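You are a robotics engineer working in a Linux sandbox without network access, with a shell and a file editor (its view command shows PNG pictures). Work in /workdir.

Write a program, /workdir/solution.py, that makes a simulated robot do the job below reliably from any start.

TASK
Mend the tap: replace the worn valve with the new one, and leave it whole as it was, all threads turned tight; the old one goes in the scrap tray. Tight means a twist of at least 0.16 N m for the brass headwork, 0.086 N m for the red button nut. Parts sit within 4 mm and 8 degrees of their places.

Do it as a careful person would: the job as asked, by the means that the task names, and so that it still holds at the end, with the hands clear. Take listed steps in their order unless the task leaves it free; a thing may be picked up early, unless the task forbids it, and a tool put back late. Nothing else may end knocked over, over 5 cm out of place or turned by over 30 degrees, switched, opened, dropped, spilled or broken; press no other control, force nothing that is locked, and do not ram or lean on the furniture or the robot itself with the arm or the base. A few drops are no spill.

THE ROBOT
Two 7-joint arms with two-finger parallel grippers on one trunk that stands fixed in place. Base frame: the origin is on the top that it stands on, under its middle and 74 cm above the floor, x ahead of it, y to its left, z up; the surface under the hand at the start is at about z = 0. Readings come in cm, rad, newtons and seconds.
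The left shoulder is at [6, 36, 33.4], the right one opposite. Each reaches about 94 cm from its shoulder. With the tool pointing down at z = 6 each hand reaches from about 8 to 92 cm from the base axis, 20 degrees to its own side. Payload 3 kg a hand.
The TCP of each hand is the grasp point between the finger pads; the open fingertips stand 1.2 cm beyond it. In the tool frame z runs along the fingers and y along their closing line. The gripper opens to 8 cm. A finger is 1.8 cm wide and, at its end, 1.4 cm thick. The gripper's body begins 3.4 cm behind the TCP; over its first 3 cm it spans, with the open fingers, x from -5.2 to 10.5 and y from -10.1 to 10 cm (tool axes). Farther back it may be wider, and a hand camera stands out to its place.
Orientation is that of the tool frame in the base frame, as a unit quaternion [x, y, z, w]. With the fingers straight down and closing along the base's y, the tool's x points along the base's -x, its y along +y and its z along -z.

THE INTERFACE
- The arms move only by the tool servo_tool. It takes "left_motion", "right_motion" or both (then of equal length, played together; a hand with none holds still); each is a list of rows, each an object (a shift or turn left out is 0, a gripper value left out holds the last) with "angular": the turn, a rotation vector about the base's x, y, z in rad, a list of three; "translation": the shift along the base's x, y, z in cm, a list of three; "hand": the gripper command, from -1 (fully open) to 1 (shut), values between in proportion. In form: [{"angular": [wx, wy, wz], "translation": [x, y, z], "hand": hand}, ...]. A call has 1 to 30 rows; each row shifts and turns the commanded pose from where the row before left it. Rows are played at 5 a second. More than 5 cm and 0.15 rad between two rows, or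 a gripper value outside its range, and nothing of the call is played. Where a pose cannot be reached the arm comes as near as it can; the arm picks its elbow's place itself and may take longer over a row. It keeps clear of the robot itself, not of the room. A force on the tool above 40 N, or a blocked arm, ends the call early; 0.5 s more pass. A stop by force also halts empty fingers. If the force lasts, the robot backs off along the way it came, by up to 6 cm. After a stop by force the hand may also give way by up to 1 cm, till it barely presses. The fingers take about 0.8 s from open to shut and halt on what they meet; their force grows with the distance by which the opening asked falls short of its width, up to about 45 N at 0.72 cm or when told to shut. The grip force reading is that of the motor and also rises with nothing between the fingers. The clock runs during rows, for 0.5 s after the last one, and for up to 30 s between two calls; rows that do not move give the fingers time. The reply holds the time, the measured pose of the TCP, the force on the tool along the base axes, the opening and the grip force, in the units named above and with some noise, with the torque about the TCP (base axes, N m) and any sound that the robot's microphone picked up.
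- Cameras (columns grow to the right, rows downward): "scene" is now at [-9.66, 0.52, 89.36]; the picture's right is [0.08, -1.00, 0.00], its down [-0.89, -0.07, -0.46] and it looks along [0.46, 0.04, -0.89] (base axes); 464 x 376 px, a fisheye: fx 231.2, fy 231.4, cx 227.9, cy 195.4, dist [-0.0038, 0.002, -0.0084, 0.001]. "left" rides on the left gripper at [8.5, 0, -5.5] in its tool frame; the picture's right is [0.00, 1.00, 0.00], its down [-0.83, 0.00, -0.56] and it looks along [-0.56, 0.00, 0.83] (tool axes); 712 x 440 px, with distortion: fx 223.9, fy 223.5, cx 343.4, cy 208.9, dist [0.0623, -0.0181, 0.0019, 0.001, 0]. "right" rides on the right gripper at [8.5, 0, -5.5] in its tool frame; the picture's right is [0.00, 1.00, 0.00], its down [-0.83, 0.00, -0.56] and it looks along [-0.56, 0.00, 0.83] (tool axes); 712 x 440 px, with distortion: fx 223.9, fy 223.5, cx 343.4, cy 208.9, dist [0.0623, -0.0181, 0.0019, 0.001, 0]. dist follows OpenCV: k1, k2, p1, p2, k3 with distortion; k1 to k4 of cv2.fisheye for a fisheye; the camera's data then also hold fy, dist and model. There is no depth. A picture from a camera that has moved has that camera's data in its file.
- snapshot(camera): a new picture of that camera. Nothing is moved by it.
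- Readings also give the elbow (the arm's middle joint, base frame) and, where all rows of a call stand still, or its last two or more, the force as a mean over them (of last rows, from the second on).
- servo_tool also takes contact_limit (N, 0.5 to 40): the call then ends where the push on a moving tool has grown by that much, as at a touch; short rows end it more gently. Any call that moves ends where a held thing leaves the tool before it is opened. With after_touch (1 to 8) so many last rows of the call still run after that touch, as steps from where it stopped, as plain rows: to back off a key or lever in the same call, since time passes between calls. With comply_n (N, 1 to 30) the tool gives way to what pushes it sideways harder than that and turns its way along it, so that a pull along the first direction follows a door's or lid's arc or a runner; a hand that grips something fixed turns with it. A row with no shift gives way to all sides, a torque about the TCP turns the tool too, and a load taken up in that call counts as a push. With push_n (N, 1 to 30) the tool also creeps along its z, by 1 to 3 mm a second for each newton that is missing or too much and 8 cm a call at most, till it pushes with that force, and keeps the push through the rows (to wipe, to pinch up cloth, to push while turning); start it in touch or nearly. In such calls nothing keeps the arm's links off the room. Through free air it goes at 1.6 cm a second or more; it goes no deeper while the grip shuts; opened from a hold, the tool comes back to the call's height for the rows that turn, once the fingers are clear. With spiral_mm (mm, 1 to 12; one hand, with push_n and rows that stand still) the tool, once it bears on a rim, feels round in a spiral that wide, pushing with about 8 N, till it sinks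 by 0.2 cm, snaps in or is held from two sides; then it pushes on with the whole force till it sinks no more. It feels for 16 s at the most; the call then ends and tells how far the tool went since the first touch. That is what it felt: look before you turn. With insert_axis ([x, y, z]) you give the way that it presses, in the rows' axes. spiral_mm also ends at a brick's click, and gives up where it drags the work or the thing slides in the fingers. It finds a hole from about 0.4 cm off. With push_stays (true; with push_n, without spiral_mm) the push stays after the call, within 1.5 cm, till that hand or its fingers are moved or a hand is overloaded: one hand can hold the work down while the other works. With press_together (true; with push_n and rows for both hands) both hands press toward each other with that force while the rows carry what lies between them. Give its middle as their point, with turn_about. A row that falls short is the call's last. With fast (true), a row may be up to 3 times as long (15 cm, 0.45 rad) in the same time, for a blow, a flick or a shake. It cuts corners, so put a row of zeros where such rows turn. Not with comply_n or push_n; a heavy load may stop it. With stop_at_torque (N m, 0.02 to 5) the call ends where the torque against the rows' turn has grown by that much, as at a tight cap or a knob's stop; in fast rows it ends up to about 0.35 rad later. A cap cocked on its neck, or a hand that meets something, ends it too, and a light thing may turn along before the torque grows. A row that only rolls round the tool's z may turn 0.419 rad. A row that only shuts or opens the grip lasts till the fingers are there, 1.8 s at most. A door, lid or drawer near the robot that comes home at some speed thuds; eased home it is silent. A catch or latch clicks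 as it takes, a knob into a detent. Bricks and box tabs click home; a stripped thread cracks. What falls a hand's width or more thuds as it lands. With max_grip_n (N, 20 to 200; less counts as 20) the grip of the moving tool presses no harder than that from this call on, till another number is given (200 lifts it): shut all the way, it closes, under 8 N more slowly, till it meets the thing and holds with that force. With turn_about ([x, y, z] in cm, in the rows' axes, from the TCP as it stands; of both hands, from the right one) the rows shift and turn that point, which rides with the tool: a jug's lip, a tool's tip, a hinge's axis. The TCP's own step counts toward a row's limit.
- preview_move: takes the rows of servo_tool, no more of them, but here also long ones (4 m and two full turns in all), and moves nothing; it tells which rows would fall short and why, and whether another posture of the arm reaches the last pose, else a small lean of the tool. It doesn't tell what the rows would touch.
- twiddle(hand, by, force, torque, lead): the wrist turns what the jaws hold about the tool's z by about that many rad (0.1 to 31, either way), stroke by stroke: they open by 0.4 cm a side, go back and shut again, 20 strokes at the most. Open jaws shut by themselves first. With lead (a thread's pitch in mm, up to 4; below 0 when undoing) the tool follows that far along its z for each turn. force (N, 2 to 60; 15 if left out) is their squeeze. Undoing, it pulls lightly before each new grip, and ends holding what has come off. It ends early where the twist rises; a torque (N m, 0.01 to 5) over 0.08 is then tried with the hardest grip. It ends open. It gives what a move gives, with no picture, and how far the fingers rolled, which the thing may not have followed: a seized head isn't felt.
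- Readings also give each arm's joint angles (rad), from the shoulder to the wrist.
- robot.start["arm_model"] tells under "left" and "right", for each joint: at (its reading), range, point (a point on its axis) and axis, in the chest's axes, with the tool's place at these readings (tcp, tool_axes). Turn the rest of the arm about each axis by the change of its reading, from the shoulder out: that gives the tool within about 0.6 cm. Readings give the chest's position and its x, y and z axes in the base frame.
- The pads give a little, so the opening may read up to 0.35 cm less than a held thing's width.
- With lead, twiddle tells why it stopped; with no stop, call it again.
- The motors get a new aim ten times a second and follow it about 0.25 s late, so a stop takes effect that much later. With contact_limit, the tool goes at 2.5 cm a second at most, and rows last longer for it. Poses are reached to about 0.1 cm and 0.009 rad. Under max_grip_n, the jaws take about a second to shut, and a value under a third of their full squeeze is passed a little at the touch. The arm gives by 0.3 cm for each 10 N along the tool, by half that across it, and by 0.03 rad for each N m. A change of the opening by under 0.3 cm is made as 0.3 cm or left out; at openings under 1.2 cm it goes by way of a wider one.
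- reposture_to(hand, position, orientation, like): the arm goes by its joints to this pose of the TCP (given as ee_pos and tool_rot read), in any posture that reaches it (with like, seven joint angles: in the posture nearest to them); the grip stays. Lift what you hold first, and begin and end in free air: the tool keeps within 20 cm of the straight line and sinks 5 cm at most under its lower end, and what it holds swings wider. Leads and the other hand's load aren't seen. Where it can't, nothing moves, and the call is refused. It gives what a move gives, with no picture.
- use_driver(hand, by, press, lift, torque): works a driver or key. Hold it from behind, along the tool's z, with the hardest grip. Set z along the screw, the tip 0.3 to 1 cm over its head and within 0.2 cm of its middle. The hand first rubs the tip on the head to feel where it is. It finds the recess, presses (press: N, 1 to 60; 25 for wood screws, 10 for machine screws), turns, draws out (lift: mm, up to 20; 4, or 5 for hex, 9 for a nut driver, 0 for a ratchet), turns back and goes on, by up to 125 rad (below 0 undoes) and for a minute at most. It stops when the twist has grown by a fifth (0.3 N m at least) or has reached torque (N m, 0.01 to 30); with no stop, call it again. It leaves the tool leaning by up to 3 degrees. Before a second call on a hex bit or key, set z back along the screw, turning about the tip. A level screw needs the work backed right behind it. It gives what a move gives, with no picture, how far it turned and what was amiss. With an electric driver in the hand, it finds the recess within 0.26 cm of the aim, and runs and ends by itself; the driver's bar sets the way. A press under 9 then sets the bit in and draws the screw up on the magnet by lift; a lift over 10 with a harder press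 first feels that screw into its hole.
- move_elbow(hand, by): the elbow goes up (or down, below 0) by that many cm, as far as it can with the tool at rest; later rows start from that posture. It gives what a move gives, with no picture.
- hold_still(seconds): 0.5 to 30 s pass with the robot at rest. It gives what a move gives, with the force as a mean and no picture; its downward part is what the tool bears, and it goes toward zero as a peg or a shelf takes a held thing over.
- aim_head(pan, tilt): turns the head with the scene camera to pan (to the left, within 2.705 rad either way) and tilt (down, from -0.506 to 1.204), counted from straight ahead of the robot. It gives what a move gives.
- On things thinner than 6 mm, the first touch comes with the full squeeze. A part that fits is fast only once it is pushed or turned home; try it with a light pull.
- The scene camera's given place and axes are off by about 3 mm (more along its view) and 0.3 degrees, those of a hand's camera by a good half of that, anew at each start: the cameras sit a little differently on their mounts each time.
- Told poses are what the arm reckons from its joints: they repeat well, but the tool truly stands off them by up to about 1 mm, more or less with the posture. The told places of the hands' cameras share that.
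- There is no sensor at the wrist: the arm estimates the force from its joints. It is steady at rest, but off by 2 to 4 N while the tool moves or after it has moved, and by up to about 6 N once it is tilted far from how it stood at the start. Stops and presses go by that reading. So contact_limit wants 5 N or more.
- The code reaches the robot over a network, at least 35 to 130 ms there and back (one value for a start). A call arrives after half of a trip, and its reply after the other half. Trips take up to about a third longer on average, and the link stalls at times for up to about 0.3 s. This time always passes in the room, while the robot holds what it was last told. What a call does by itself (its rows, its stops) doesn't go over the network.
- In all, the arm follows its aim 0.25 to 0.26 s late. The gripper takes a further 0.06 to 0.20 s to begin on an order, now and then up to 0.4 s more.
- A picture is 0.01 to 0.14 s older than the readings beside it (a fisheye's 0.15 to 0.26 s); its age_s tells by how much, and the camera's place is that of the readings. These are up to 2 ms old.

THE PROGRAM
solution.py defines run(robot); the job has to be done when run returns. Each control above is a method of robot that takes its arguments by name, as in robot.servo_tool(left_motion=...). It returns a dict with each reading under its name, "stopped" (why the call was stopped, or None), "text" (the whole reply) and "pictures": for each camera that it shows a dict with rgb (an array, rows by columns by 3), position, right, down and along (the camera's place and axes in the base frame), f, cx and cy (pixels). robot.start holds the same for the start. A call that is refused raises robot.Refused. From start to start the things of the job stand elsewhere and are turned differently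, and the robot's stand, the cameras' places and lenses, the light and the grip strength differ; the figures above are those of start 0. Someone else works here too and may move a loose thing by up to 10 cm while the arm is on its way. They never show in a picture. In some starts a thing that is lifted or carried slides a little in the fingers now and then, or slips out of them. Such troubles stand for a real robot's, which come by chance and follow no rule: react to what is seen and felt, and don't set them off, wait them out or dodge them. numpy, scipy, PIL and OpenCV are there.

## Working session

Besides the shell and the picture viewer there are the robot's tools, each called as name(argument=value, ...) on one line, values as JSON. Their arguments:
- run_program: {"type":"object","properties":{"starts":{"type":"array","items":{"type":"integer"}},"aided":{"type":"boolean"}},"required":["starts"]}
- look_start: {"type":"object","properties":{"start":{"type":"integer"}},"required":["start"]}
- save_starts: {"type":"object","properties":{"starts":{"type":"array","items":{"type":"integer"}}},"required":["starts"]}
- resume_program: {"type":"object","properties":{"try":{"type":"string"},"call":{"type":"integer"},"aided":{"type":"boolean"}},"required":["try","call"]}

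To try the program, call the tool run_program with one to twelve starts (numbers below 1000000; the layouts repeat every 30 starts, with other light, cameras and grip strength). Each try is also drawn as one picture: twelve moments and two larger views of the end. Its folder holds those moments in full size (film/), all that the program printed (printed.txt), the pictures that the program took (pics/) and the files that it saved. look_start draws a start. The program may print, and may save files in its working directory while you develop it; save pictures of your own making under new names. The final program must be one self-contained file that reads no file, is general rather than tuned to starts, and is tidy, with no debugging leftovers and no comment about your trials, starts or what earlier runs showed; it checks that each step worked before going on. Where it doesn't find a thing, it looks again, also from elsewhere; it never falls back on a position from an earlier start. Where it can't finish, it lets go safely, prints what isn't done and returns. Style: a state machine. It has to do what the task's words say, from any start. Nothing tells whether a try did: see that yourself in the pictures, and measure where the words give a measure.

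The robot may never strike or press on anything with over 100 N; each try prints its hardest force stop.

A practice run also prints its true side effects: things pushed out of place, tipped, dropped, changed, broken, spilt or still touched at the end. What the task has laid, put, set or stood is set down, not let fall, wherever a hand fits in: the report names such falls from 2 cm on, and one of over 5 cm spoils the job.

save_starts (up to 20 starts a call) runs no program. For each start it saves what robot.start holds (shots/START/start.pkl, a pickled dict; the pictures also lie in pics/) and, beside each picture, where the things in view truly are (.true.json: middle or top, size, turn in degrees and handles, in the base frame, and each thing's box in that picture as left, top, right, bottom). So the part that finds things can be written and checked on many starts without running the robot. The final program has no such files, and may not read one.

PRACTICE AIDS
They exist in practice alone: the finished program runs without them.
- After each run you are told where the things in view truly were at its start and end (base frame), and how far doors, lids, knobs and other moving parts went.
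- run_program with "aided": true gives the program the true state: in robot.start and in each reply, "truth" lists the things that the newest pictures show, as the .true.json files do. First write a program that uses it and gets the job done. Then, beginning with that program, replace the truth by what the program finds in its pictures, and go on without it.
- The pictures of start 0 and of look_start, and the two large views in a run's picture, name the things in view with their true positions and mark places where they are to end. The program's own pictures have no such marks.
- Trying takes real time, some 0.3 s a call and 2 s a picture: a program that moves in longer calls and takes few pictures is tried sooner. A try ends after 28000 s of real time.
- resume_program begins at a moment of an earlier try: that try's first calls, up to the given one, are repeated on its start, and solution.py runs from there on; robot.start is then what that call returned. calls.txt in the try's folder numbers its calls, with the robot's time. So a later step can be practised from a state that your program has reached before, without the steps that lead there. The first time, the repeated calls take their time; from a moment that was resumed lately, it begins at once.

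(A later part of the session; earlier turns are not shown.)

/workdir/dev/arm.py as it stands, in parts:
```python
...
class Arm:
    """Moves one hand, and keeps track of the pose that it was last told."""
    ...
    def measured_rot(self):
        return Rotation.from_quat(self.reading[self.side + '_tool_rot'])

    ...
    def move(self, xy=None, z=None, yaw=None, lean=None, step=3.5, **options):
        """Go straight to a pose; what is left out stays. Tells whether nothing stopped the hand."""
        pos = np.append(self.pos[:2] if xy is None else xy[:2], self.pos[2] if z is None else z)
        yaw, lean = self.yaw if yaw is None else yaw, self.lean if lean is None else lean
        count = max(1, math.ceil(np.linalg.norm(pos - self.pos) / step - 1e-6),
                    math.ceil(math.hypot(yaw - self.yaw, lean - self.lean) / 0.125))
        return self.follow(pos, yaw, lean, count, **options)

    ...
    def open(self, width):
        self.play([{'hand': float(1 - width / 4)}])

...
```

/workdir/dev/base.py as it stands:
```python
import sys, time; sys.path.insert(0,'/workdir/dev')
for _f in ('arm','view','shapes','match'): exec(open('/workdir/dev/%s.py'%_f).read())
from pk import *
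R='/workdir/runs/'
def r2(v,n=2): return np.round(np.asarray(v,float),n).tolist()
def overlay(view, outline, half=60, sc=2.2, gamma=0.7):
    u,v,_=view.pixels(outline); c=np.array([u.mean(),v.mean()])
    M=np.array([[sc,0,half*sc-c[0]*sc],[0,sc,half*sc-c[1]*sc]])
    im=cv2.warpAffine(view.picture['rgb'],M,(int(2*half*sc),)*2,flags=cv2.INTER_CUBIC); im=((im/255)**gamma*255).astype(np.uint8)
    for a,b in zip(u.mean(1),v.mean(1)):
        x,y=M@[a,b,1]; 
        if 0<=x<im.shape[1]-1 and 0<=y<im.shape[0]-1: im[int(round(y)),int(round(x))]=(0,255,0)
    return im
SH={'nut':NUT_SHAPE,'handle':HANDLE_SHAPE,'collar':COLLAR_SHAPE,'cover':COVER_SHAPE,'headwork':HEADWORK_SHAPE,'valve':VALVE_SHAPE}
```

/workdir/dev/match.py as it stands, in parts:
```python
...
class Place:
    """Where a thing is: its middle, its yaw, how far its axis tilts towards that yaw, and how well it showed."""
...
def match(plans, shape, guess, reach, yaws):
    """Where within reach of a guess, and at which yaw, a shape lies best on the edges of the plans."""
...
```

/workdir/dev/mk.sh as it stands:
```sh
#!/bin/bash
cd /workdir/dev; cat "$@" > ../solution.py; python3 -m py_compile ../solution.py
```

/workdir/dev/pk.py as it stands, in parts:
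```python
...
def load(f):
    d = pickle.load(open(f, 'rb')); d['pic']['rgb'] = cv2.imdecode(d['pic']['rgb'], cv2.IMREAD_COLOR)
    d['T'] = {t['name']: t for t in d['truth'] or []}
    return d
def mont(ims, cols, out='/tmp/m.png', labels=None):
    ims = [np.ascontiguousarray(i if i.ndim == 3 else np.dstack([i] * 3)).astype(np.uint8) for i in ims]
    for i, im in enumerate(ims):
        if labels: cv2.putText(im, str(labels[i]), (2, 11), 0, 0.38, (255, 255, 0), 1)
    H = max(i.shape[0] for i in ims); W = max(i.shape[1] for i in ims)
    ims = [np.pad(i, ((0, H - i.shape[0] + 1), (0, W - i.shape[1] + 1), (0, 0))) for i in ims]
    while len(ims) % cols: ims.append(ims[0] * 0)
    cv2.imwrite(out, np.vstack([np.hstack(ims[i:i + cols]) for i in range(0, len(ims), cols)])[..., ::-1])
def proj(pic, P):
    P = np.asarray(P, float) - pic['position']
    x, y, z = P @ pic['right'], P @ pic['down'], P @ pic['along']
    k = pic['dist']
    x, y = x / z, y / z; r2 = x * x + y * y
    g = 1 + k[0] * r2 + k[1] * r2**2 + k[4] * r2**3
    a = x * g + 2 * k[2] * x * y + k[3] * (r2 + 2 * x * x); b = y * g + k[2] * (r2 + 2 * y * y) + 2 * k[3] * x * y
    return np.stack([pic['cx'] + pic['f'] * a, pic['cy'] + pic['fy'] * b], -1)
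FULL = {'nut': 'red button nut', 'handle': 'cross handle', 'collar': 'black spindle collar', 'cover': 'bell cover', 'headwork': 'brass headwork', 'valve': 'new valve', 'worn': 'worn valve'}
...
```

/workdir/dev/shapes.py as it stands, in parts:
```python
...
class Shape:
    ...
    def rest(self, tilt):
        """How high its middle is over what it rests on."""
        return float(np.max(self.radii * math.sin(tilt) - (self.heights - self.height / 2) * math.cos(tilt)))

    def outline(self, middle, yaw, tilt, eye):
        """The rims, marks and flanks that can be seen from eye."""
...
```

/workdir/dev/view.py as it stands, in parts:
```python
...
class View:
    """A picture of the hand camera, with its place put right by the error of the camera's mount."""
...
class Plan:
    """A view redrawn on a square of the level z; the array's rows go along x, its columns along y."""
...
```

```bash
cd /workdir/dev; cat > e18.py <<'E'
import pickle
def run(robot):
    L = Arm(robot, 'left', robot.start); A = Arm(robot, 'right', robot.start)
    print(L.move([40, 16], 32, 0.0)); print(A.move([40, -12], 42, 1.0)); print(A.move([40, -5], 40, math.pi / 2, 1.0))
    n = 0
    for yaw, w in ((0.0, 8.0), (0.0, 2.0), (-math.pi / 2, 2.0), (-math.pi / 2, 8.0)):
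        L.move(yaw=yaw, width=w); L.open(w); rep = robot.snapshot(camera='right'); pic = dict(rep['pictures']['right']); ok, pic['rgb'] = cv2.imencode('.png', pic['rgb'])
        pickle.dump(dict(pic=pic, truth=[], pos=L.measured, rot=L.measured_rot.as_matrix()), open('%d.pk' % n, 'wb')); n += 1
E
./mk.sh arm.py e18.py; ls /workdir/runs | tail -3
```

```text
023_start28
023_start29
023_start8
```

run_program(starts=[3], aided=true)

```text
start 3: the program ran to its end; ended at 18 s after 15 calls; force stops 0; side effects: none; picture: runs/024_start3/film.png
truly, at the start (base frame, cm): pillar tap middle [25.1, 14.5, 4.8], turned -17.0 degrees; new valve middle [27.7, 30.8, 1.7], turned 120.0 degrees; bell cover middle [25.5, 15.9, 11.0], turned -17.0 degrees; black spindle collar middle [25.5, 15.9, 13.1], turned -17.0 degrees; cross handle middle [25.5, 15.9, 14.4], turned -17.0 degrees; red button nut middle [25.5, 15.9, 15.6], turned -17.0 degrees; scrap top [34.6, -17.1, 0.4], turned -98.0 degrees; tap leaflet middle [53.5, 50.9, 13.3], turned -90.0 degrees; orange t-shirt middle [64.3, 13.9, 3.6], its own corners (two of the hem, then the upper outer ends) [[56.4, 13.5, 0.5], [63.6, 14.3, 0.5], [69.2, 4.1, 0.5], [58.8, 21.6, 0.5]], the middle of its top edge [72.7, 11.6, 0.9], 21% lying open; spares board middle [32.0, 37.0, 0.5], turned -90.0 degrees; white washing tub middle [64.0, 13.0, 4.5], turned -90.0 degrees
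truly, at the end (base frame, cm): pillar tap middle [25.1, 14.5, 4.8], turned -17.0 degrees; new valve middle [27.7, 30.8, 1.7], turned 120.0 degrees; bell cover middle [25.5, 15.9, 11.0], turned -17.0 degrees; black spindle collar middle [25.5, 15.9, 13.1], turned -17.0 degrees; cross handle middle [25.5, 15.9, 14.4], turned -17.0 degrees; red button nut middle [25.5, 15.9, 15.6], turned -17.0 degrees; scrap top [34.6, -17.1, 0.4], turned -98.0 degrees; orange t-shirt middle [64.3, 13.9, 3.6], its own corners (two of the hem, then the upper outer ends) [[56.4, 13.5, 0.5], [63.6, 14.3, 0.5], [69.2, 4.1, 0.5], [58.8, 21.6, 0.5]], the middle of its top edge [72.7, 11.6, 0.9], 21% lying open; white washing tub middle [64.0, 13.0, 4.5], turned -90.0 degrees; spares board middle [32.0, 37.0, 0.5], turned -90.0 degrees; scrap tray middle [34.6, -17.1, 1.3], turned -98.0 degrees; tap leaflet middle [53.5, 50.9, 13.3], turned -90.0 degrees
True
True
True
```

```bash
cd /workdir/dev; cat > t_grip.py <<'E'
exec(open('/workdir/dev/base.py').read())
ims=[]
for n in range(4):
    d=load(R+'024_start3/%d.pk'%n); res=14
    U,Z=np.meshgrid(np.arange(-14,14,1/res),np.arange(24,-3,-1/res))
    ax=d['rot'][:,0] if n<2 else d['rot'][:,1]
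    P=d['pos']+U[...,None]*ax-Z[...,None]*d['rot'][:,2]
    uv=proj(d['pic'],P).astype(np.float32); im=cv2.remap(d['pic']['rgb'],uv[...,0],uv[...,1],cv2.INTER_CUBIC); im=((im/255.)**.6*255).astype(np.uint8)
    for u in range(-12,14,2):
        for z in range(-2,24,2): cv2.circle(im,(int((u+14)*res),int((24-z)*res)),1,(255,255,0) if u and z else (255,0,0),-1)
    ims.append(im); print(r2(d['rot'].T@(np.array(d['pic']['position'])-d['pos']),1))
mont(ims,4)
E
python3 t_grip.py
```

```text
[0.0, -30.2, -3.7]
[0.0, -30.2, -3.7]
[-30.2, -0.1, -3.7]
[-30.2, -0.1, -3.7]
```

View /tmp/m.png

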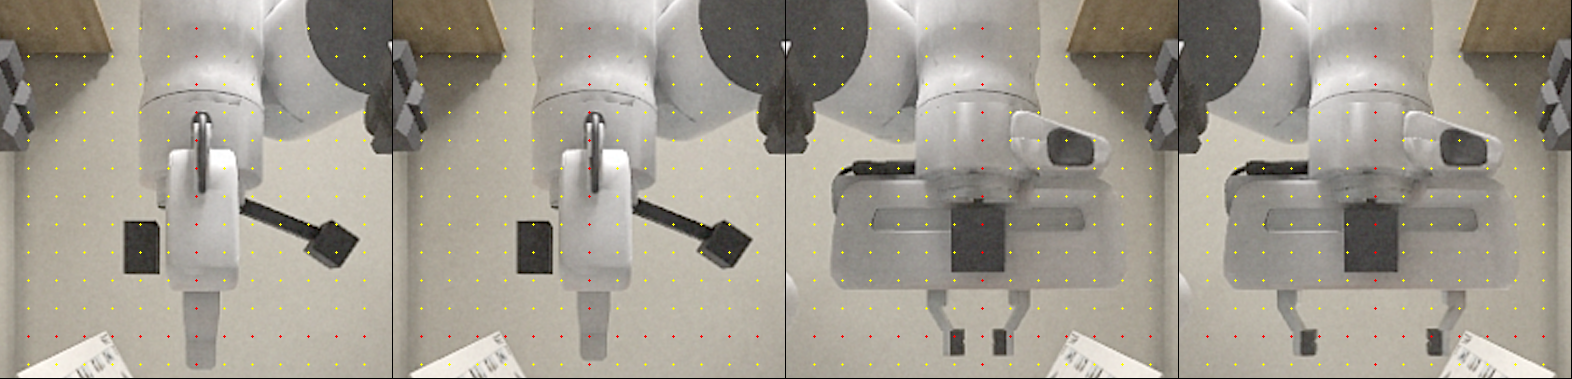

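```bash
cd /workdir; grep -l "twiddle" dev/e*.py; grep -rhi "twist\|stroke" runs/*/printed.txt runs/*/log.txt 2>/dev/null | cut -c1-330 | sort | uniq | head -30; echo; grep -h "TIGHT" runs/02[12]*/log.txt | cut -c1-260
```

```text
dev/e11.py
dev/e2.py
dev/e3.py
dev/e8.py
   | stops so far: 2, the hardest at 80 N | fingers rolled: 13.456 | strokes: 7 | stopped: the twist at the wrist rose to the torque asked for
   | stops so far: 2, the hardest at 80 N | fingers rolled: 15.533 | strokes: 6
   | stops so far: 2, the hardest at 80 N | fingers rolled: 15.795 | strokes: 8 | stopped: the twist at the wrist rose to the torque asked for
   | strokes: 2
   | strokes: 3
   | strokes: 4
   | strokes: 5

   TIGHT brass headwork contact yaw 155.0 0.65:-0.05/1 0.50:-0.03/1 0.35:0.01/0 0.20:0.00/3 0.05:0.07/2 -0.10:0.09/0 -0.25:0.04/-3 -0.40:0.24/-3 -0.55:0.13/1 -0.70:0.06/0
   TIGHT red button nut contact yaw -4.0 0.65:0.12/3 0.50:0.16/5 0.35:0.14/8 0.20:0.15/-2 0.05:0.02/3 -0.10:0.09/0 -0.25:0.08/4 -0.40:0.19/3 -0.55:0.05/0 -0.70:0.06/2
   TIGHT brass headwork contact yaw 154.0 0.65:0.02/5 0.50:0.05/3 0.35:0.18/5 0.20:0.16/8 0.05:0.10/7 -0.10:0.19/9 -0.25:0.20/9 -0.40:0.21/9 -0.55:0.30/13 -0.70:0.29/8
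   TIGHT red button nut contact yaw 2.0 0.65:0.12/0 0.50:0.19/1 0.35:0.12/-1 0.20:0.04/0 0.05:0.12/1 -0.10:0.32/0 -0.25:0.23/2 -0.40:0.24/5 -0.55:0.27/6 -0.70:0.21/3
   TIGHT brass headwork contact yaw -139.0 0.65:0.11/4 0.50:0.24/5 0.35:0.16/5 0.20:0.36/6 0.05:0.53/5 -0.10:0.56/14 -0.25:0.51/14 -0.40:0.41/12 -0.55:0.18/5 -0.70:0.15/4
   TIGHT red button nut contact yaw 34.0 0.65:0.30/7 0.50:0.57/5 0.35:0.54/8 0.20:0.31/8 0.05:0.33/3 -0.10:0.27/0 -0.25:0.47/6 -0.40:0.49/12 -0.55:0.41/6 -0.70:0.39/2
   TIGHT brass headwork contact yaw -115.0 0.65:0.02/6 0.50:-0.11/8 0.35:-0.13/8 0.20:0.01/6 0.05:0.02/9 -0.10:-0.02/4 -0.25:-0.02/4 -0.40:-0.03/2 -0.55:-0.04/5 -0.70:-0.04/6
```

```bash
cd /workdir; cut -c1-200 runs/021_start14/log.txt | grep -v "INHAND\|creep" | head -70
```

```text
axis [29.3 20.8] handle -66.0
slots [[20.0, 3.0], [30.0, 0.0], [36.0, -8.0], [44.0, -10.0], [36.0, -16.0]]
  26.0 first grip [29.33, 20.81, 16.5] err [0.02, 0.03, 0.02] yaw -0.67 F [0.4, 1.7, 2.0] Tz 0.19 w 1.79 gf 43.7 
  27.6 broke [29.33, 20.81, 16.51] err [0.02, 0.03, 0.03] yaw -0.17 F [-1.0, 1.1, 1.3] Tz 0.06 w 1.79 gf 44.0 
  97.7 off after 8 [29.32, 20.84, 17.85] err [0.01, 0.06, 0.4] yaw 4.53 F [-0.7, 0.0, -0.5] Tz -0.06 w 1.79 gf 25.6 
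   touch axis [29.35, 20.79] res [0.0, -0.02, -0.0, -0.01, 0.0, -0.01, 0.01, 0.0, -0.02, 0.03, 0.01, 0.01, -0.02, -0.01, 0.01, 0.01] truth [29.3, 20.8]
   SLID [-0.02, 0.16, -0.0]
 109.0 down [36.0, -15.94, 1.98] err [0.0, 0.06, 0.0] yaw 1.50 F [-0.4, 0.5, 0.2] Tz 0.06 w 1.79 gf 25.7 stopped in row 8 (right hand): the force on the tool changed by as much as was asked; the comma
   MOVED red button nut [35.9, -15.9, 1.3] -> [36.0, -15.9, 0.6] -20.0 0
   parked [36.0, -15.9, 0.6] -20.0 0 aim [36.0, -16.0]
 123.7 grip cross handle [29.4, 20.76, 14.99] err [0.0, -0.01, -0.01] yaw 1.20 F [-0.8, 0.0, 1.7] Tz 0.15 w 2.94 gf 21.3 
 133.2 down [43.96, -9.98, 1.26] err [-0.04, 0.02, 0.0] yaw 1.50 F [-0.4, -0.6, 1.3] Tz 0.26 w 2.94 gf 20.7 stopped in row 11 (right hand): the force on the tool changed by as much as was asked; the c
   MOVED cross handle [43.9, -10.0, 1.6] -> [43.9, -10.0, 0.7] -49.0 0
   parked [43.9, -10.0, 0.7] -49.0 0 aim [44.0, -10.0]
 147.1 grip black spindle collar [29.33, 20.81, 13.88] err [-0.01, 0.01, -0.02] yaw 1.50 F [0.8, 1.0, 0.5] Tz 0.13 w 2.02 gf 21.5 
 156.4 down [35.98, -8.02, 1.35] err [-0.02, -0.02, 0.0] yaw 1.50 F [0.5, 0.1, 0.6] Tz 0.1 w 2.02 gf 21.2 stopped in row 9 (right hand): the force on the tool changed by as much as was asked; the comm
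   MOVED black spindle collar [35.9, -8.1, 1.4] -> [35.9, -8.0, 0.6] -67.0 0
   parked [35.9, -8.0, 0.6] -67.0 0 aim [36.0, -8.0]
 171.6 palm [29.31, 20.87, 12.2] err [0.01, 0.09, 0.0] yaw 1.50 F [-0.7, 0.5, 1.7] Tz 0.12 w 5.3 gf 0.1 stopped in row 8 (right hand): the force on the tool changed by as much as was asked; the comman
 174.0 grip bell cover [29.3, 20.87, 12.2] err [0.0, 0.09, -0.03] yaw 1.50 F [-0.8, 0.8, 1.3] Tz 0.12 w 3.96 gf 20.1 
 182.8 down [30.11, 0.03, 2.69] err [0.11, 0.03, 0.0] yaw 1.50 F [-0.8, 0.5, 1.4] Tz 0.09 w 3.96 gf 20.4 stopped in row 9 (right hand): the force on the tool changed by as much as was asked; the comma
   MOVED bell cover [30.0, 0.0, 2.3] -> [30.1, 0.0, 1.5] -67.0 0
   parked [30.1, 0.0, 1.5] -67.0 0 aim [30.0, 0.0]
 198.3 touch hex [29.39, 20.77, 12.37] err [-0.02, 0.01, 0.0] yaw -0.67 F [-1.0, -0.2, 0.9] Tz 0.18 w 2.47 gf 0.0 stopped in row 9 (right hand): the force on the tool changed by as much as was asked; 
 200.2 first grip [29.37, 20.78, 12.46] err [-0.04, 0.02, -0.03] yaw -0.67 F [-0.9, -0.1, -0.1] Tz 0.04 w 1.76 gf 44.4 
 201.8 broke [29.34, 20.8, 12.51] err [-0.07, 0.04, 0.02] yaw -0.18 F [0.8, 0.6, 1.1] Tz -0.13 w 1.69 gf 44.3 
 233.2 off after 4 [29.36, 20.79, 13.37] err [-0.05, 0.03, -0.12] yaw 4.53 F [0.4, 1.2, -0.5] Tz -0.03 w 1.78 gf 26.1 
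   touch axis [29.36, 20.79] res [-0.0, 0.01, 0.0, -0.0, 0.0, -0.01, -0.0, -0.01] truth [29.35, 20.79]
 243.9 down [19.96, 3.01, 3.54] err [-0.04, 0.01, 0.0] yaw 1.50 F [-0.6, 1.1, 1.1] Tz 0.16 w 1.78 gf 25.9 stopped in row 9 (right hand): the force on the tool changed by as much as was asked; the comm
   MOVED brass headwork [19.9, 2.9, 4.0] -> [19.9, 2.9, 3.3] -158.0 0
   parked [19.9, 2.9, 3.3] -158.0 0 aim [20.0, 3.0]
tray pose 0.9633517288072486 0
 258.6 grip worn valve [29.41, 20.71, 10.96] err [0.08, 0.0, 0.0] yaw 0.80 F [-1.0, 0.4, 0.7] Tz 0.16 w 0.55 gf 22.7 
 267.8 down [24.29, -9.72, 3.23] err [0.05, 0.04, 0.0] yaw 0.96 F [0.2, 0.4, 2.7] Tz 0.19 w 0.55 gf 22.8 stopped in row 9 (right hand): the force on the tool changed by as much as was asked; the comma
   MOVED worn valve [24.2, -9.8, 2.9] -> [24.2, -9.8, 2.1] -57.0 0
   parked [24.2, -9.8, 2.1] -57.0 0 aim [24.24, -9.76]
valve pose [22.0, 42.0, 2.6] -0.3 -0.35
 287.6 grip valve [22.07, 41.99, 4.03] err [0.01, 0.0, -0.01] yaw -0.30 F [-0.4, 1.1, 1.3] Tz 0.18 w 0.51 gf 22.5 
 299.5 fit new valve [29.29, 20.81, 11.24] err [-0.01, 0.1, 0.0] yaw 0.30 F [0.9, 0.7, 3.0] Tz 0.25 w 0.51 gf 22.9 stopped in row 14 (right hand): the force on the tool changed by as much as was asked
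   MOVED new valve [29.3, 20.7, 11.5] -> [29.3, 20.8, 9.8] -56.0 0
   placed [29.3, 20.8, 9.8] -56.0 0
 313.4 grip1 [19.92, 2.9, 3.52] err [0.0, 0.0, 0.0] yaw 1.00 F [-0.1, 0.8, 0.6] Tz 0.14 w 1.76 gf 20.7 
 317.0 grip2 [19.91, 2.98, 3.5] err [-0.01, 0.08, -0.02] yaw 2.57 F [0.3, 0.5, 1.6] Tz 0.04 w 1.76 gf 21.6 
 329.5 fit brass headwork [29.33, 20.82, 12.97] err [-0.06, 0.02, 0.0] yaw 2.50 F [0.1, 0.3, 1.6] Tz 0.11 w 1.74 gf 20.7 stopped in row 19 (right hand): the force on the tool changed by as much as was
 332.4 engage [29.36, 20.8, 12.89] err [-0.03, 0.0, 0.0] yaw -0.67 F [-0.3, -3.3, 3.4] Tz 0.13 w 1.72 gf 20.0 
 334.2 pull [29.35, 20.8, 12.89] err [0.0, 0.0, 0.0] yaw -0.67 F [0.0, -0.4, 0.8] Tz 0.12 w 1.72 gf 19.1 stopped in row 5 (right hand): the force on the tool changed by as much as was asked; the comma
 367.8 left 1.20 [29.38, 20.83, 12.56] err [0.02, 0.04, 0.08] yaw 4.53 F [-0.2, 0.1, -0.1] Tz -0.01 w 1.7 gf 44.0 
     to go 0.68 Tz 0.12 lag -0.002 w 1.7 -131.0 12.3
     to go 0.56 Tz 0.02 lag -0.002 w 1.7 -138.0 12.3
     to go 0.44 Tz -0.04 lag 0.004 w 1.7 -144.0 12.3
     to go 0.32 Tz 0.22 lag 0.005 w 1.7 -151.0 12.3
     to go 0.20 Tz 0.23 lag 0.008 w 1.7 -156.0 12.3
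     to go 0.08 Tz 0.37 lag 0.014 w 1.7 -160.0 12.3
     to go -0.04 Tz 0.38 lag 0.009 w 1.72 -166.0 12.3
     to go -0.16 Tz 0.22 lag 0.009 w 1.72 -166.0 12.3
     to go -0.28 Tz 0.2 lag 0.009 w 1.74 -166.0 12.3
     to go -0.40 Tz 0.15 lag 0.005 w 1.74 -166.0 12.3
     to go -0.52 Tz 0.13 lag 0.006 w 1.72 -166.0 12.3
     to go -0.64 Tz 0.04 lag 0.003 w 1.66 -166.0 12.3
   placed [29.3, 20.8, 12.3] -166.0 0
 399.9 grip1 [30.14, 0.02, 2.66] err [0.0, -0.01, -0.01] yaw 1.01 F [-0.5, 0.1, 1.8] Tz 0.09 w 3.86 gf 19.7 
 403.9 grip2 [30.11, 0.0, 2.69] err [-0.03, -0.03, 0.02] yaw 2.57 F [-0.2, 1.0, 1.3] Tz 0.16 w 4.02 gf 20.2 
 417.6 fit bell cover [29.44, 20.89, 13.69] err [-0.01, 0.03, 0.0] yaw 2.50 F [-1.0, -0.5, 0.1] Tz 0.19 w 4.02 gf 20.2 stopped in row 21 (right hand): the force on the tool changed by as much as was a
 420.8 spiral [29.42, 20.79, 12.17] err [0.0, 0.0, 0.0] yaw 2.50 F [0.9, 0.3, 0.1] Tz 0.1 w 4.02 gf 20.0 stopped in row 3 (right hand): it sank and bears again, or is held from two sides; the commande
['t: 420.8', 'the right tool went since the first touch: [-0.02, -0.09, -1.51]', 'stopped in row 3 (right hand): it sank and bears again, or is held from two sides; the commanded pose is now the measu
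   MOVED bell cover [29.4, 20.9, 12.5] -> [29.4, 20.8, 11.0] -72.0 0
   placed [29.4, 20.8, 11.0] -72.0 0
 436.4 grip1 [35.92, -7.94, 1.37] err [0.0, 0.0, 0.0] yaw 1.00 F [0.6, 0.8, 1.2] Tz 0.15 w 1.96 gf 21.1 
 440.1 grip2 [35.95, -7.98, 1.38] err [0.03, -0.04, 0.01] yaw 2.57 F [-0.8, 0.7, 0.5] Tz 0.01 w 2.03 gf 22.0 
 455.0 fit black spindle collar [29.36, 20.83, 13.89] err [-0.02, 0.03, 0.0] yaw 2.50 F [-0.5, -0.6, 1.6] Tz 0.11 w 1.98 gf 18.8 stopped in row 26 (right hand): the force on the tool changed by as muc
```

```bash
cd /workdir/dev; cat > t_post.py <<'E'
exec(open('/workdir/dev/base.py').read())
TILTS={'nut':(0,1.53,math.pi),'handle':(0,math.pi),'collar':(0,math.pi/2),'cover':(0,math.pi/2,1.97,math.pi),'headwork':(0,1.815),'valve':(0,1.87)}
def postures(views,sh,tilts,xy,reach,floor=0,cell=0.05):
    out=[]
    for tilt in tilts:
        mid=np.array([*xy,floor+sh.rest(tilt)]); P=[Plan(v,mid,reach+5,mid[2],cell) for v in views]
        yaws=np.arange(0,2*math.pi if 0<tilt<3 else sh.symmetry+1e-3,0.12)
        out.append(match(P,sh,Place(mid,0,tilt),reach,yaws))
    return out
if __name__=='__main__':
  ims=[];L=[]
  for r in sorted(glob.glob(R+'023_start*')):
    for tag in SH:
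        fs=sorted(glob.glob(r+f'/*lying_{tag}.pk'))
        if not fs: continue
        D=[load(f) for f in fs]; t=D[-1]['T'].get(FULL[tag] if tag!='valve' else 'worn valve')
        if t is None: continue
        c=np.array(t['centre']); V=[View(d['pic'],np.zeros(6)) for d in D]; t0=time.time()
        res=postures(V,SH[tag],TILTS[tag],c[:2]+[0.5,-0.4],1.5); b=max(res,key=lambda p:p.score)
        print(r[18:],tag,'z',c[2],'tilt',t['tilt'],'yaw',t['yaw'],['%.2f'%p.score for p in res],r2(b.xy-c[:2]),'%d'%math.degrees(b.yaw),'%.1fs'%(time.time()-t0))
        if t['tilt']>5: ims.append(overlay(V[-1],SH[tag].outline(b.middle,b.yaw,b.tilt,V[-1].origin),50,2))
  mont(ims,8)
E
python3 t_post.py
```

```text
start0 nut z 0.6 tilt 180 yaw 71.0 ['0.68', '0.35', '0.61'] [-0.03, -0.09] 1 0.4s
start0 handle z 0.7 tilt 180 yaw 31.0 ['0.63', '0.62'] [0.06, -0.06] 31 0.3s
start2 headwork z 1.0 tilt 104 yaw -5.0 ['0.15', '0.48'] [-0.13, -0.11] 174 0.5s
start2 valve z 0.7 tilt 107 yaw -42.0 ['0.39', '0.64'] [0.03, -0.01] 40 0.3s
start26 nut z 0.6 tilt 180 yaw -87.0 ['0.58', '0.39', '0.55'] [-0.02, 0.22] 6 0.4s
start26 handle z 0.7 tilt 180 yaw -117.0 ['0.47', '0.45'] [-0.08, 0.23] 62 0.3s
start26 collar z 1.0 tilt 90 yaw 81.0 ['0.34', '0.53'] [0.15, 0.16] 172 0.3s
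start28 handle z 0.7 tilt 180 yaw 178.0 ['0.59', '0.58'] [-0.16, -0.1] 88 0.3s
start28 cover z 2.2 tilt 24 yaw -78.0 ['0.31', '0.21', '0.24', '0.32'] [0.04, -0.62] 0 0.8s
start29 nut z 0.6 tilt 180 yaw 83.0 ['0.61', '0.39', '0.58'] [0.08, -0.12] 1 0.3s
start29 collar z 1.0 tilt 90 yaw -25.0 ['0.42', '0.59'] [-0.02, -0.08] 245 0.3s
start29 cover z 1.5 tilt 180 yaw -6.0 ['0.55', '0.35', '0.35', '0.64'] [0.03, -0.16] 6 0.8s
start29 headwork z 1.0 tilt 104 yaw 92.0 ['0.16', '0.49'] [0.0, -0.1] 92 0.6s
start29 valve z 0.7 tilt 107 yaw 24.0 ['0.29', '0.50'] [-0.02, -0.28] 282 0.3s
start8 nut z 0.9 tilt 87 yaw 162.0 ['0.46', '0.37', '0.43'] [0.23, -0.25] -1 0.4s
start8 handle z 0.7 tilt 180 yaw 156.0 ['0.39', '0.39'] [-0.18, -0.29] 66 0.3s
```

View /tmp/m.png

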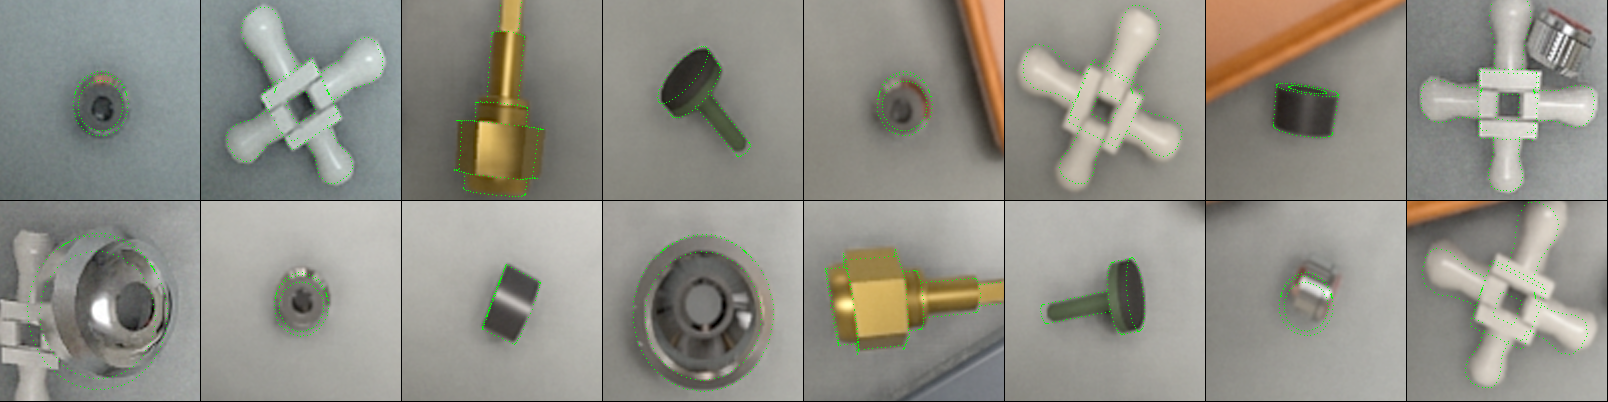

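```bash
cd /workdir/dev; cat > t_look.py <<'E'
exec(open('/workdir/dev/base.py').read())
ims=[]
def pl(f,n,half,z=None):
    d=load(R+f); c=np.array(d['T'][n]['centre']); p=Plan(View(d['pic'],np.zeros(6)),c,half,c[2] if z is None else z,half/125)
    im=((p.rgb/255)**.7*255)[::-1,::-1].copy()
    for k in range(-3,4): i=int(125+k*0.5*125/half); im[0:5,min(max(i,0),250)]=255; im[min(max(i,0),250),0:5]=255
    ims.append(im)
for f in ('023_start8/011_lying_nut.pk','023_start8/012_lying_nut.pk','023_start28/015_lying_handle.pk','023_start28/016_lying_handle.pk'): pl(f,'red button nut',1.6)
pl('023_start0/012_lying_nut.pk','red button nut',1.6,1.2); pl('023_start29/014_lying_nut.pk','red button nut',1.6,1.2)
for f in ('023_start8/015','023_start8/016','023_start28/015','023_start28/016','023_start26/016','023_start0/017'): pl(f+'_lying_handle.pk','cross handle',1.6,1.3)
mont(ims,6)
E
python3 t_look.py
```

```text
(no output)
```

View /tmp/m.png

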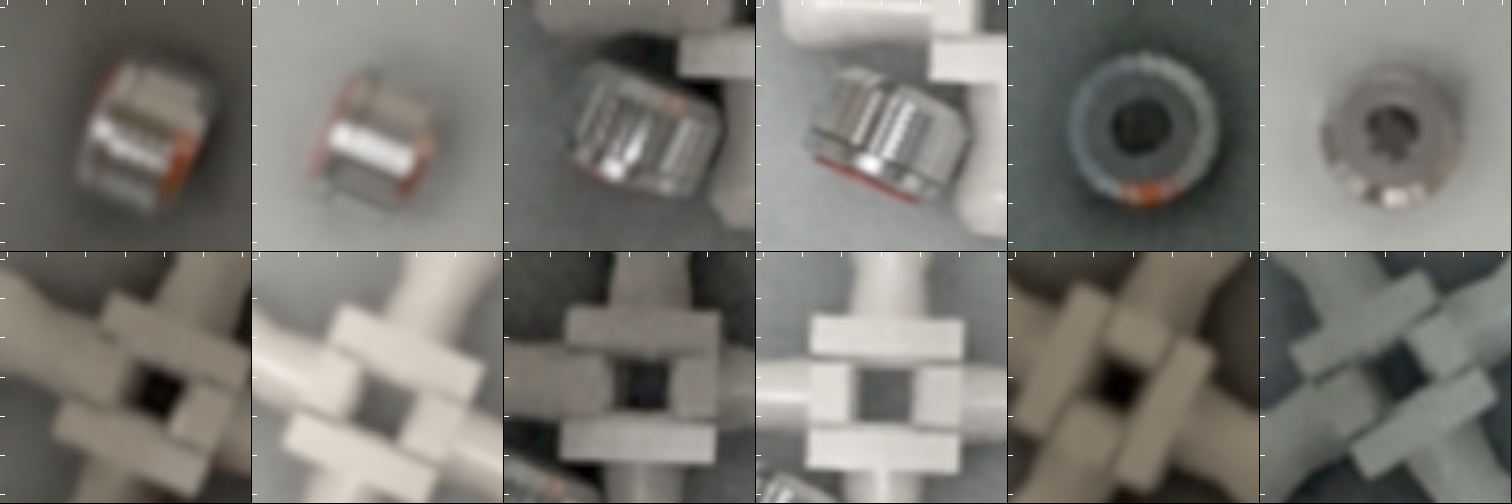

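```bash
cd /workdir/dev; cat > t_wide.py <<'E'
exec(open('/workdir/dev/t_post.py').read().split("if __name__")[0])
def spots(view, middle, half, count=14):
    plan=Plan(view,middle,half,0.6,0.16)
    tone=(plan.tone*45).clip(0,255).astype(np.uint8)
    odd=np.abs(plan.tone*45-cv2.medianBlur(tone,31)).max(-1)/45*plan.seen
    odd=cv2.GaussianBlur(odd.astype(np.float32),(0,0),4)
    peaks=(odd==cv2.dilate(odd,np.ones((19,19))))&(odd>0.04)
    order=np.argsort(-odd[peaks]); return plan,odd,plan.xy[peaks][order],odd[peaks][order]
ims=[]
for f in sorted(glob.glob(R+'023_start*/*wide*.pk'))[::2]:
    d=load(f); tag=f.split('_')[-1][:-3]; t=d['T'].get(FULL[tag] if tag!='valve' else 'worn valve')
    if t is None or t['centre'][2]>4: continue
    c=np.array(t['centre']); v=View(d['pic'],np.zeros(6)); K=d['known']
    plan,odd,xy,val=spots(v,(38,-5),28)
    tub=np.array(K['white washing tub']['centre']); keep=~((xy[:,0]>tub[0]-12)&(abs(xy[:,1]-tub[1])<22))&(xy[:,1]<30)
    xy,val=xy[keep],val[keep]
    e=np.linalg.norm(xy-c[:2],axis=1); i=e.argmin(); t0=time.time()
    sc=[max(p.score for p in postures([v],SH[tag],TILTS[tag],q,1.5 if tag not in('headwork','handle') else 2.6,cell=0.1)) for q in xy[:25]]
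    hit=e[:25]<(1.5 if tag not in('headwork','handle') else 3)
    sc=np.array(sc); print(f[18:-3],'camz %.0f'%v.origin[2],'tilt',t['tilt'],'n',len(xy),'rank',i,'odd %.2f'%val[i],'err %.1f'%e[i],'true %.2f'%(sc[hit].max() if hit.any() else -1),'false',r2(np.sort(sc[~hit])[::-1][:3]),'%.1fs'%(time.time()-t0))
    if len(ims)<8: ims+=[(plan.rgb*plan.seen[...,None])[::-1,::-1],(odd*500).clip(0,255)[::-1,::-1]]
mont(ims,4)
E
python3 t_wide.py
```

```text
start0/010_wide_nut camz 31 tilt 0 n 17 rank 10 odd 0.32 err 0.2 true 0.73 false [0.53, 0.49, 0.48] 2.1s
start0/015_wide_handle camz 32 tilt 0 n 12 rank 6 odd 0.45 err 0.3 true 0.56 false [0.19, 0.17, 0.16] 1.2s
start0/020_wide_collar camz 31 tilt 0 n 19 rank 7 odd 0.51 err 0.1 true 0.72 false [0.73, 0.6, 0.57] 1.7s
start0/022_wide_collar camz 32 tilt 0 n 19 rank 8 odd 0.50 err 0.2 true 0.77 false [0.72, 0.66, 0.59] 1.7s
start2/010_wide_nut camz 31 tilt 180 n 15 rank 1 odd 1.44 err 2.4 true -1.00 false [0.73, 0.7, 0.64] 1.9s
start2/013_wide_handle camz 32 tilt 0 n 10 rank 6 odd 0.53 err 0.2 true 0.65 false [0.2, 0.16, 0.15] 0.9s
start2/016_wide_collar camz 31 tilt 0 n 20 rank 6 odd 0.55 err 0.1 true 0.85 false [0.72, 0.66, 0.65] 1.8s
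start2/018_wide_collar camz 31 tilt 0 n 21 rank 5 odd 0.68 err 0.1 true 0.80 false [0.73, 0.69, 0.66] 1.8s
start2/021_wide_cover camz 32 tilt 0 n 13 rank 9 odd 0.54 err 0.8 true 0.56 false [0.49, 0.49, 0.45] 3.1s
start2/024_wide_headwork camz 32 tilt 104 n 19 rank 1 odd 0.98 err 2.2 true 0.42 false [0.52, 0.52, 0.5] 3.9s
start2/029_wide_valve camz 32 tilt 107 n 19 rank 6 odd 0.91 err 1.2 true 0.69 false [0.59, 0.56, 0.55] 1.8s
start26/014_wide_handle camz 31 tilt 0 n 19 rank 10 odd 0.32 err 0.3 true 0.52 false [0.2, 0.19, 0.18] 1.8s
start26/019_wide_collar camz 31 tilt 90 n 13 rank 4 odd 0.74 err 0.2 true 0.70 false [0.65, 0.62, 0.55] 1.2s
start28/010_wide_nut camz 32 tilt 87 n 11 rank 5 odd 0.49 err 0.3 true 0.65 false [0.62, 0.6, 0.58] 1.4s
start28/013_wide_handle camz 32 tilt 0 n 12 rank 5 odd 0.48 err 0.1 true 0.68 false [0.31, 0.2, 0.17] 1.1s
start28/021_wide_cover camz 32 tilt 24 n 8 rank 0 odd 0.49 err 0.6 true 0.38 false [0.47, 0.46, 0.45] 1.9s
start29/011_wide_nut camz 31 tilt 0 n 18 rank 10 odd 0.37 err 0.3 true 0.76 false [0.55, 0.55, 0.5] 2.0s
start29/016_wide_handle camz 32 tilt 0 n 9 rank 5 odd 0.44 err 0.4 true 0.62 false [0.17, 0.15, 0.14] 0.8s
start29/018_wide_handle camz 32 tilt 0 n 8 rank 2 odd 0.79 err 2.1 true 0.62 false [0.15, 0.14, 0.14] 0.7s
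start29/021_wide_collar camz 32 tilt 90 n 14 rank 7 odd 0.66 err 0.4 true 0.72 false [0.63, 0.61, 0.47] 1.2s
start29/026_wide_cover camz 31 tilt 180 n 13 rank 4 odd 0.67 err 1.4 true 0.71 false [0.59, 0.51, 0.5] 3.1s
start29/034_wide_valve camz 32 tilt 107 n 11 rank 5 odd 0.75 err 0.7 true 0.55 false [0.53, 0.52, 0.47] 1.1s
start8/014_wide_handle camz 31 tilt 180 n 16 rank 7 odd 0.60 err 2.9 true 0.57 false [0.28, 0.21, 0.21] 1.5s
```

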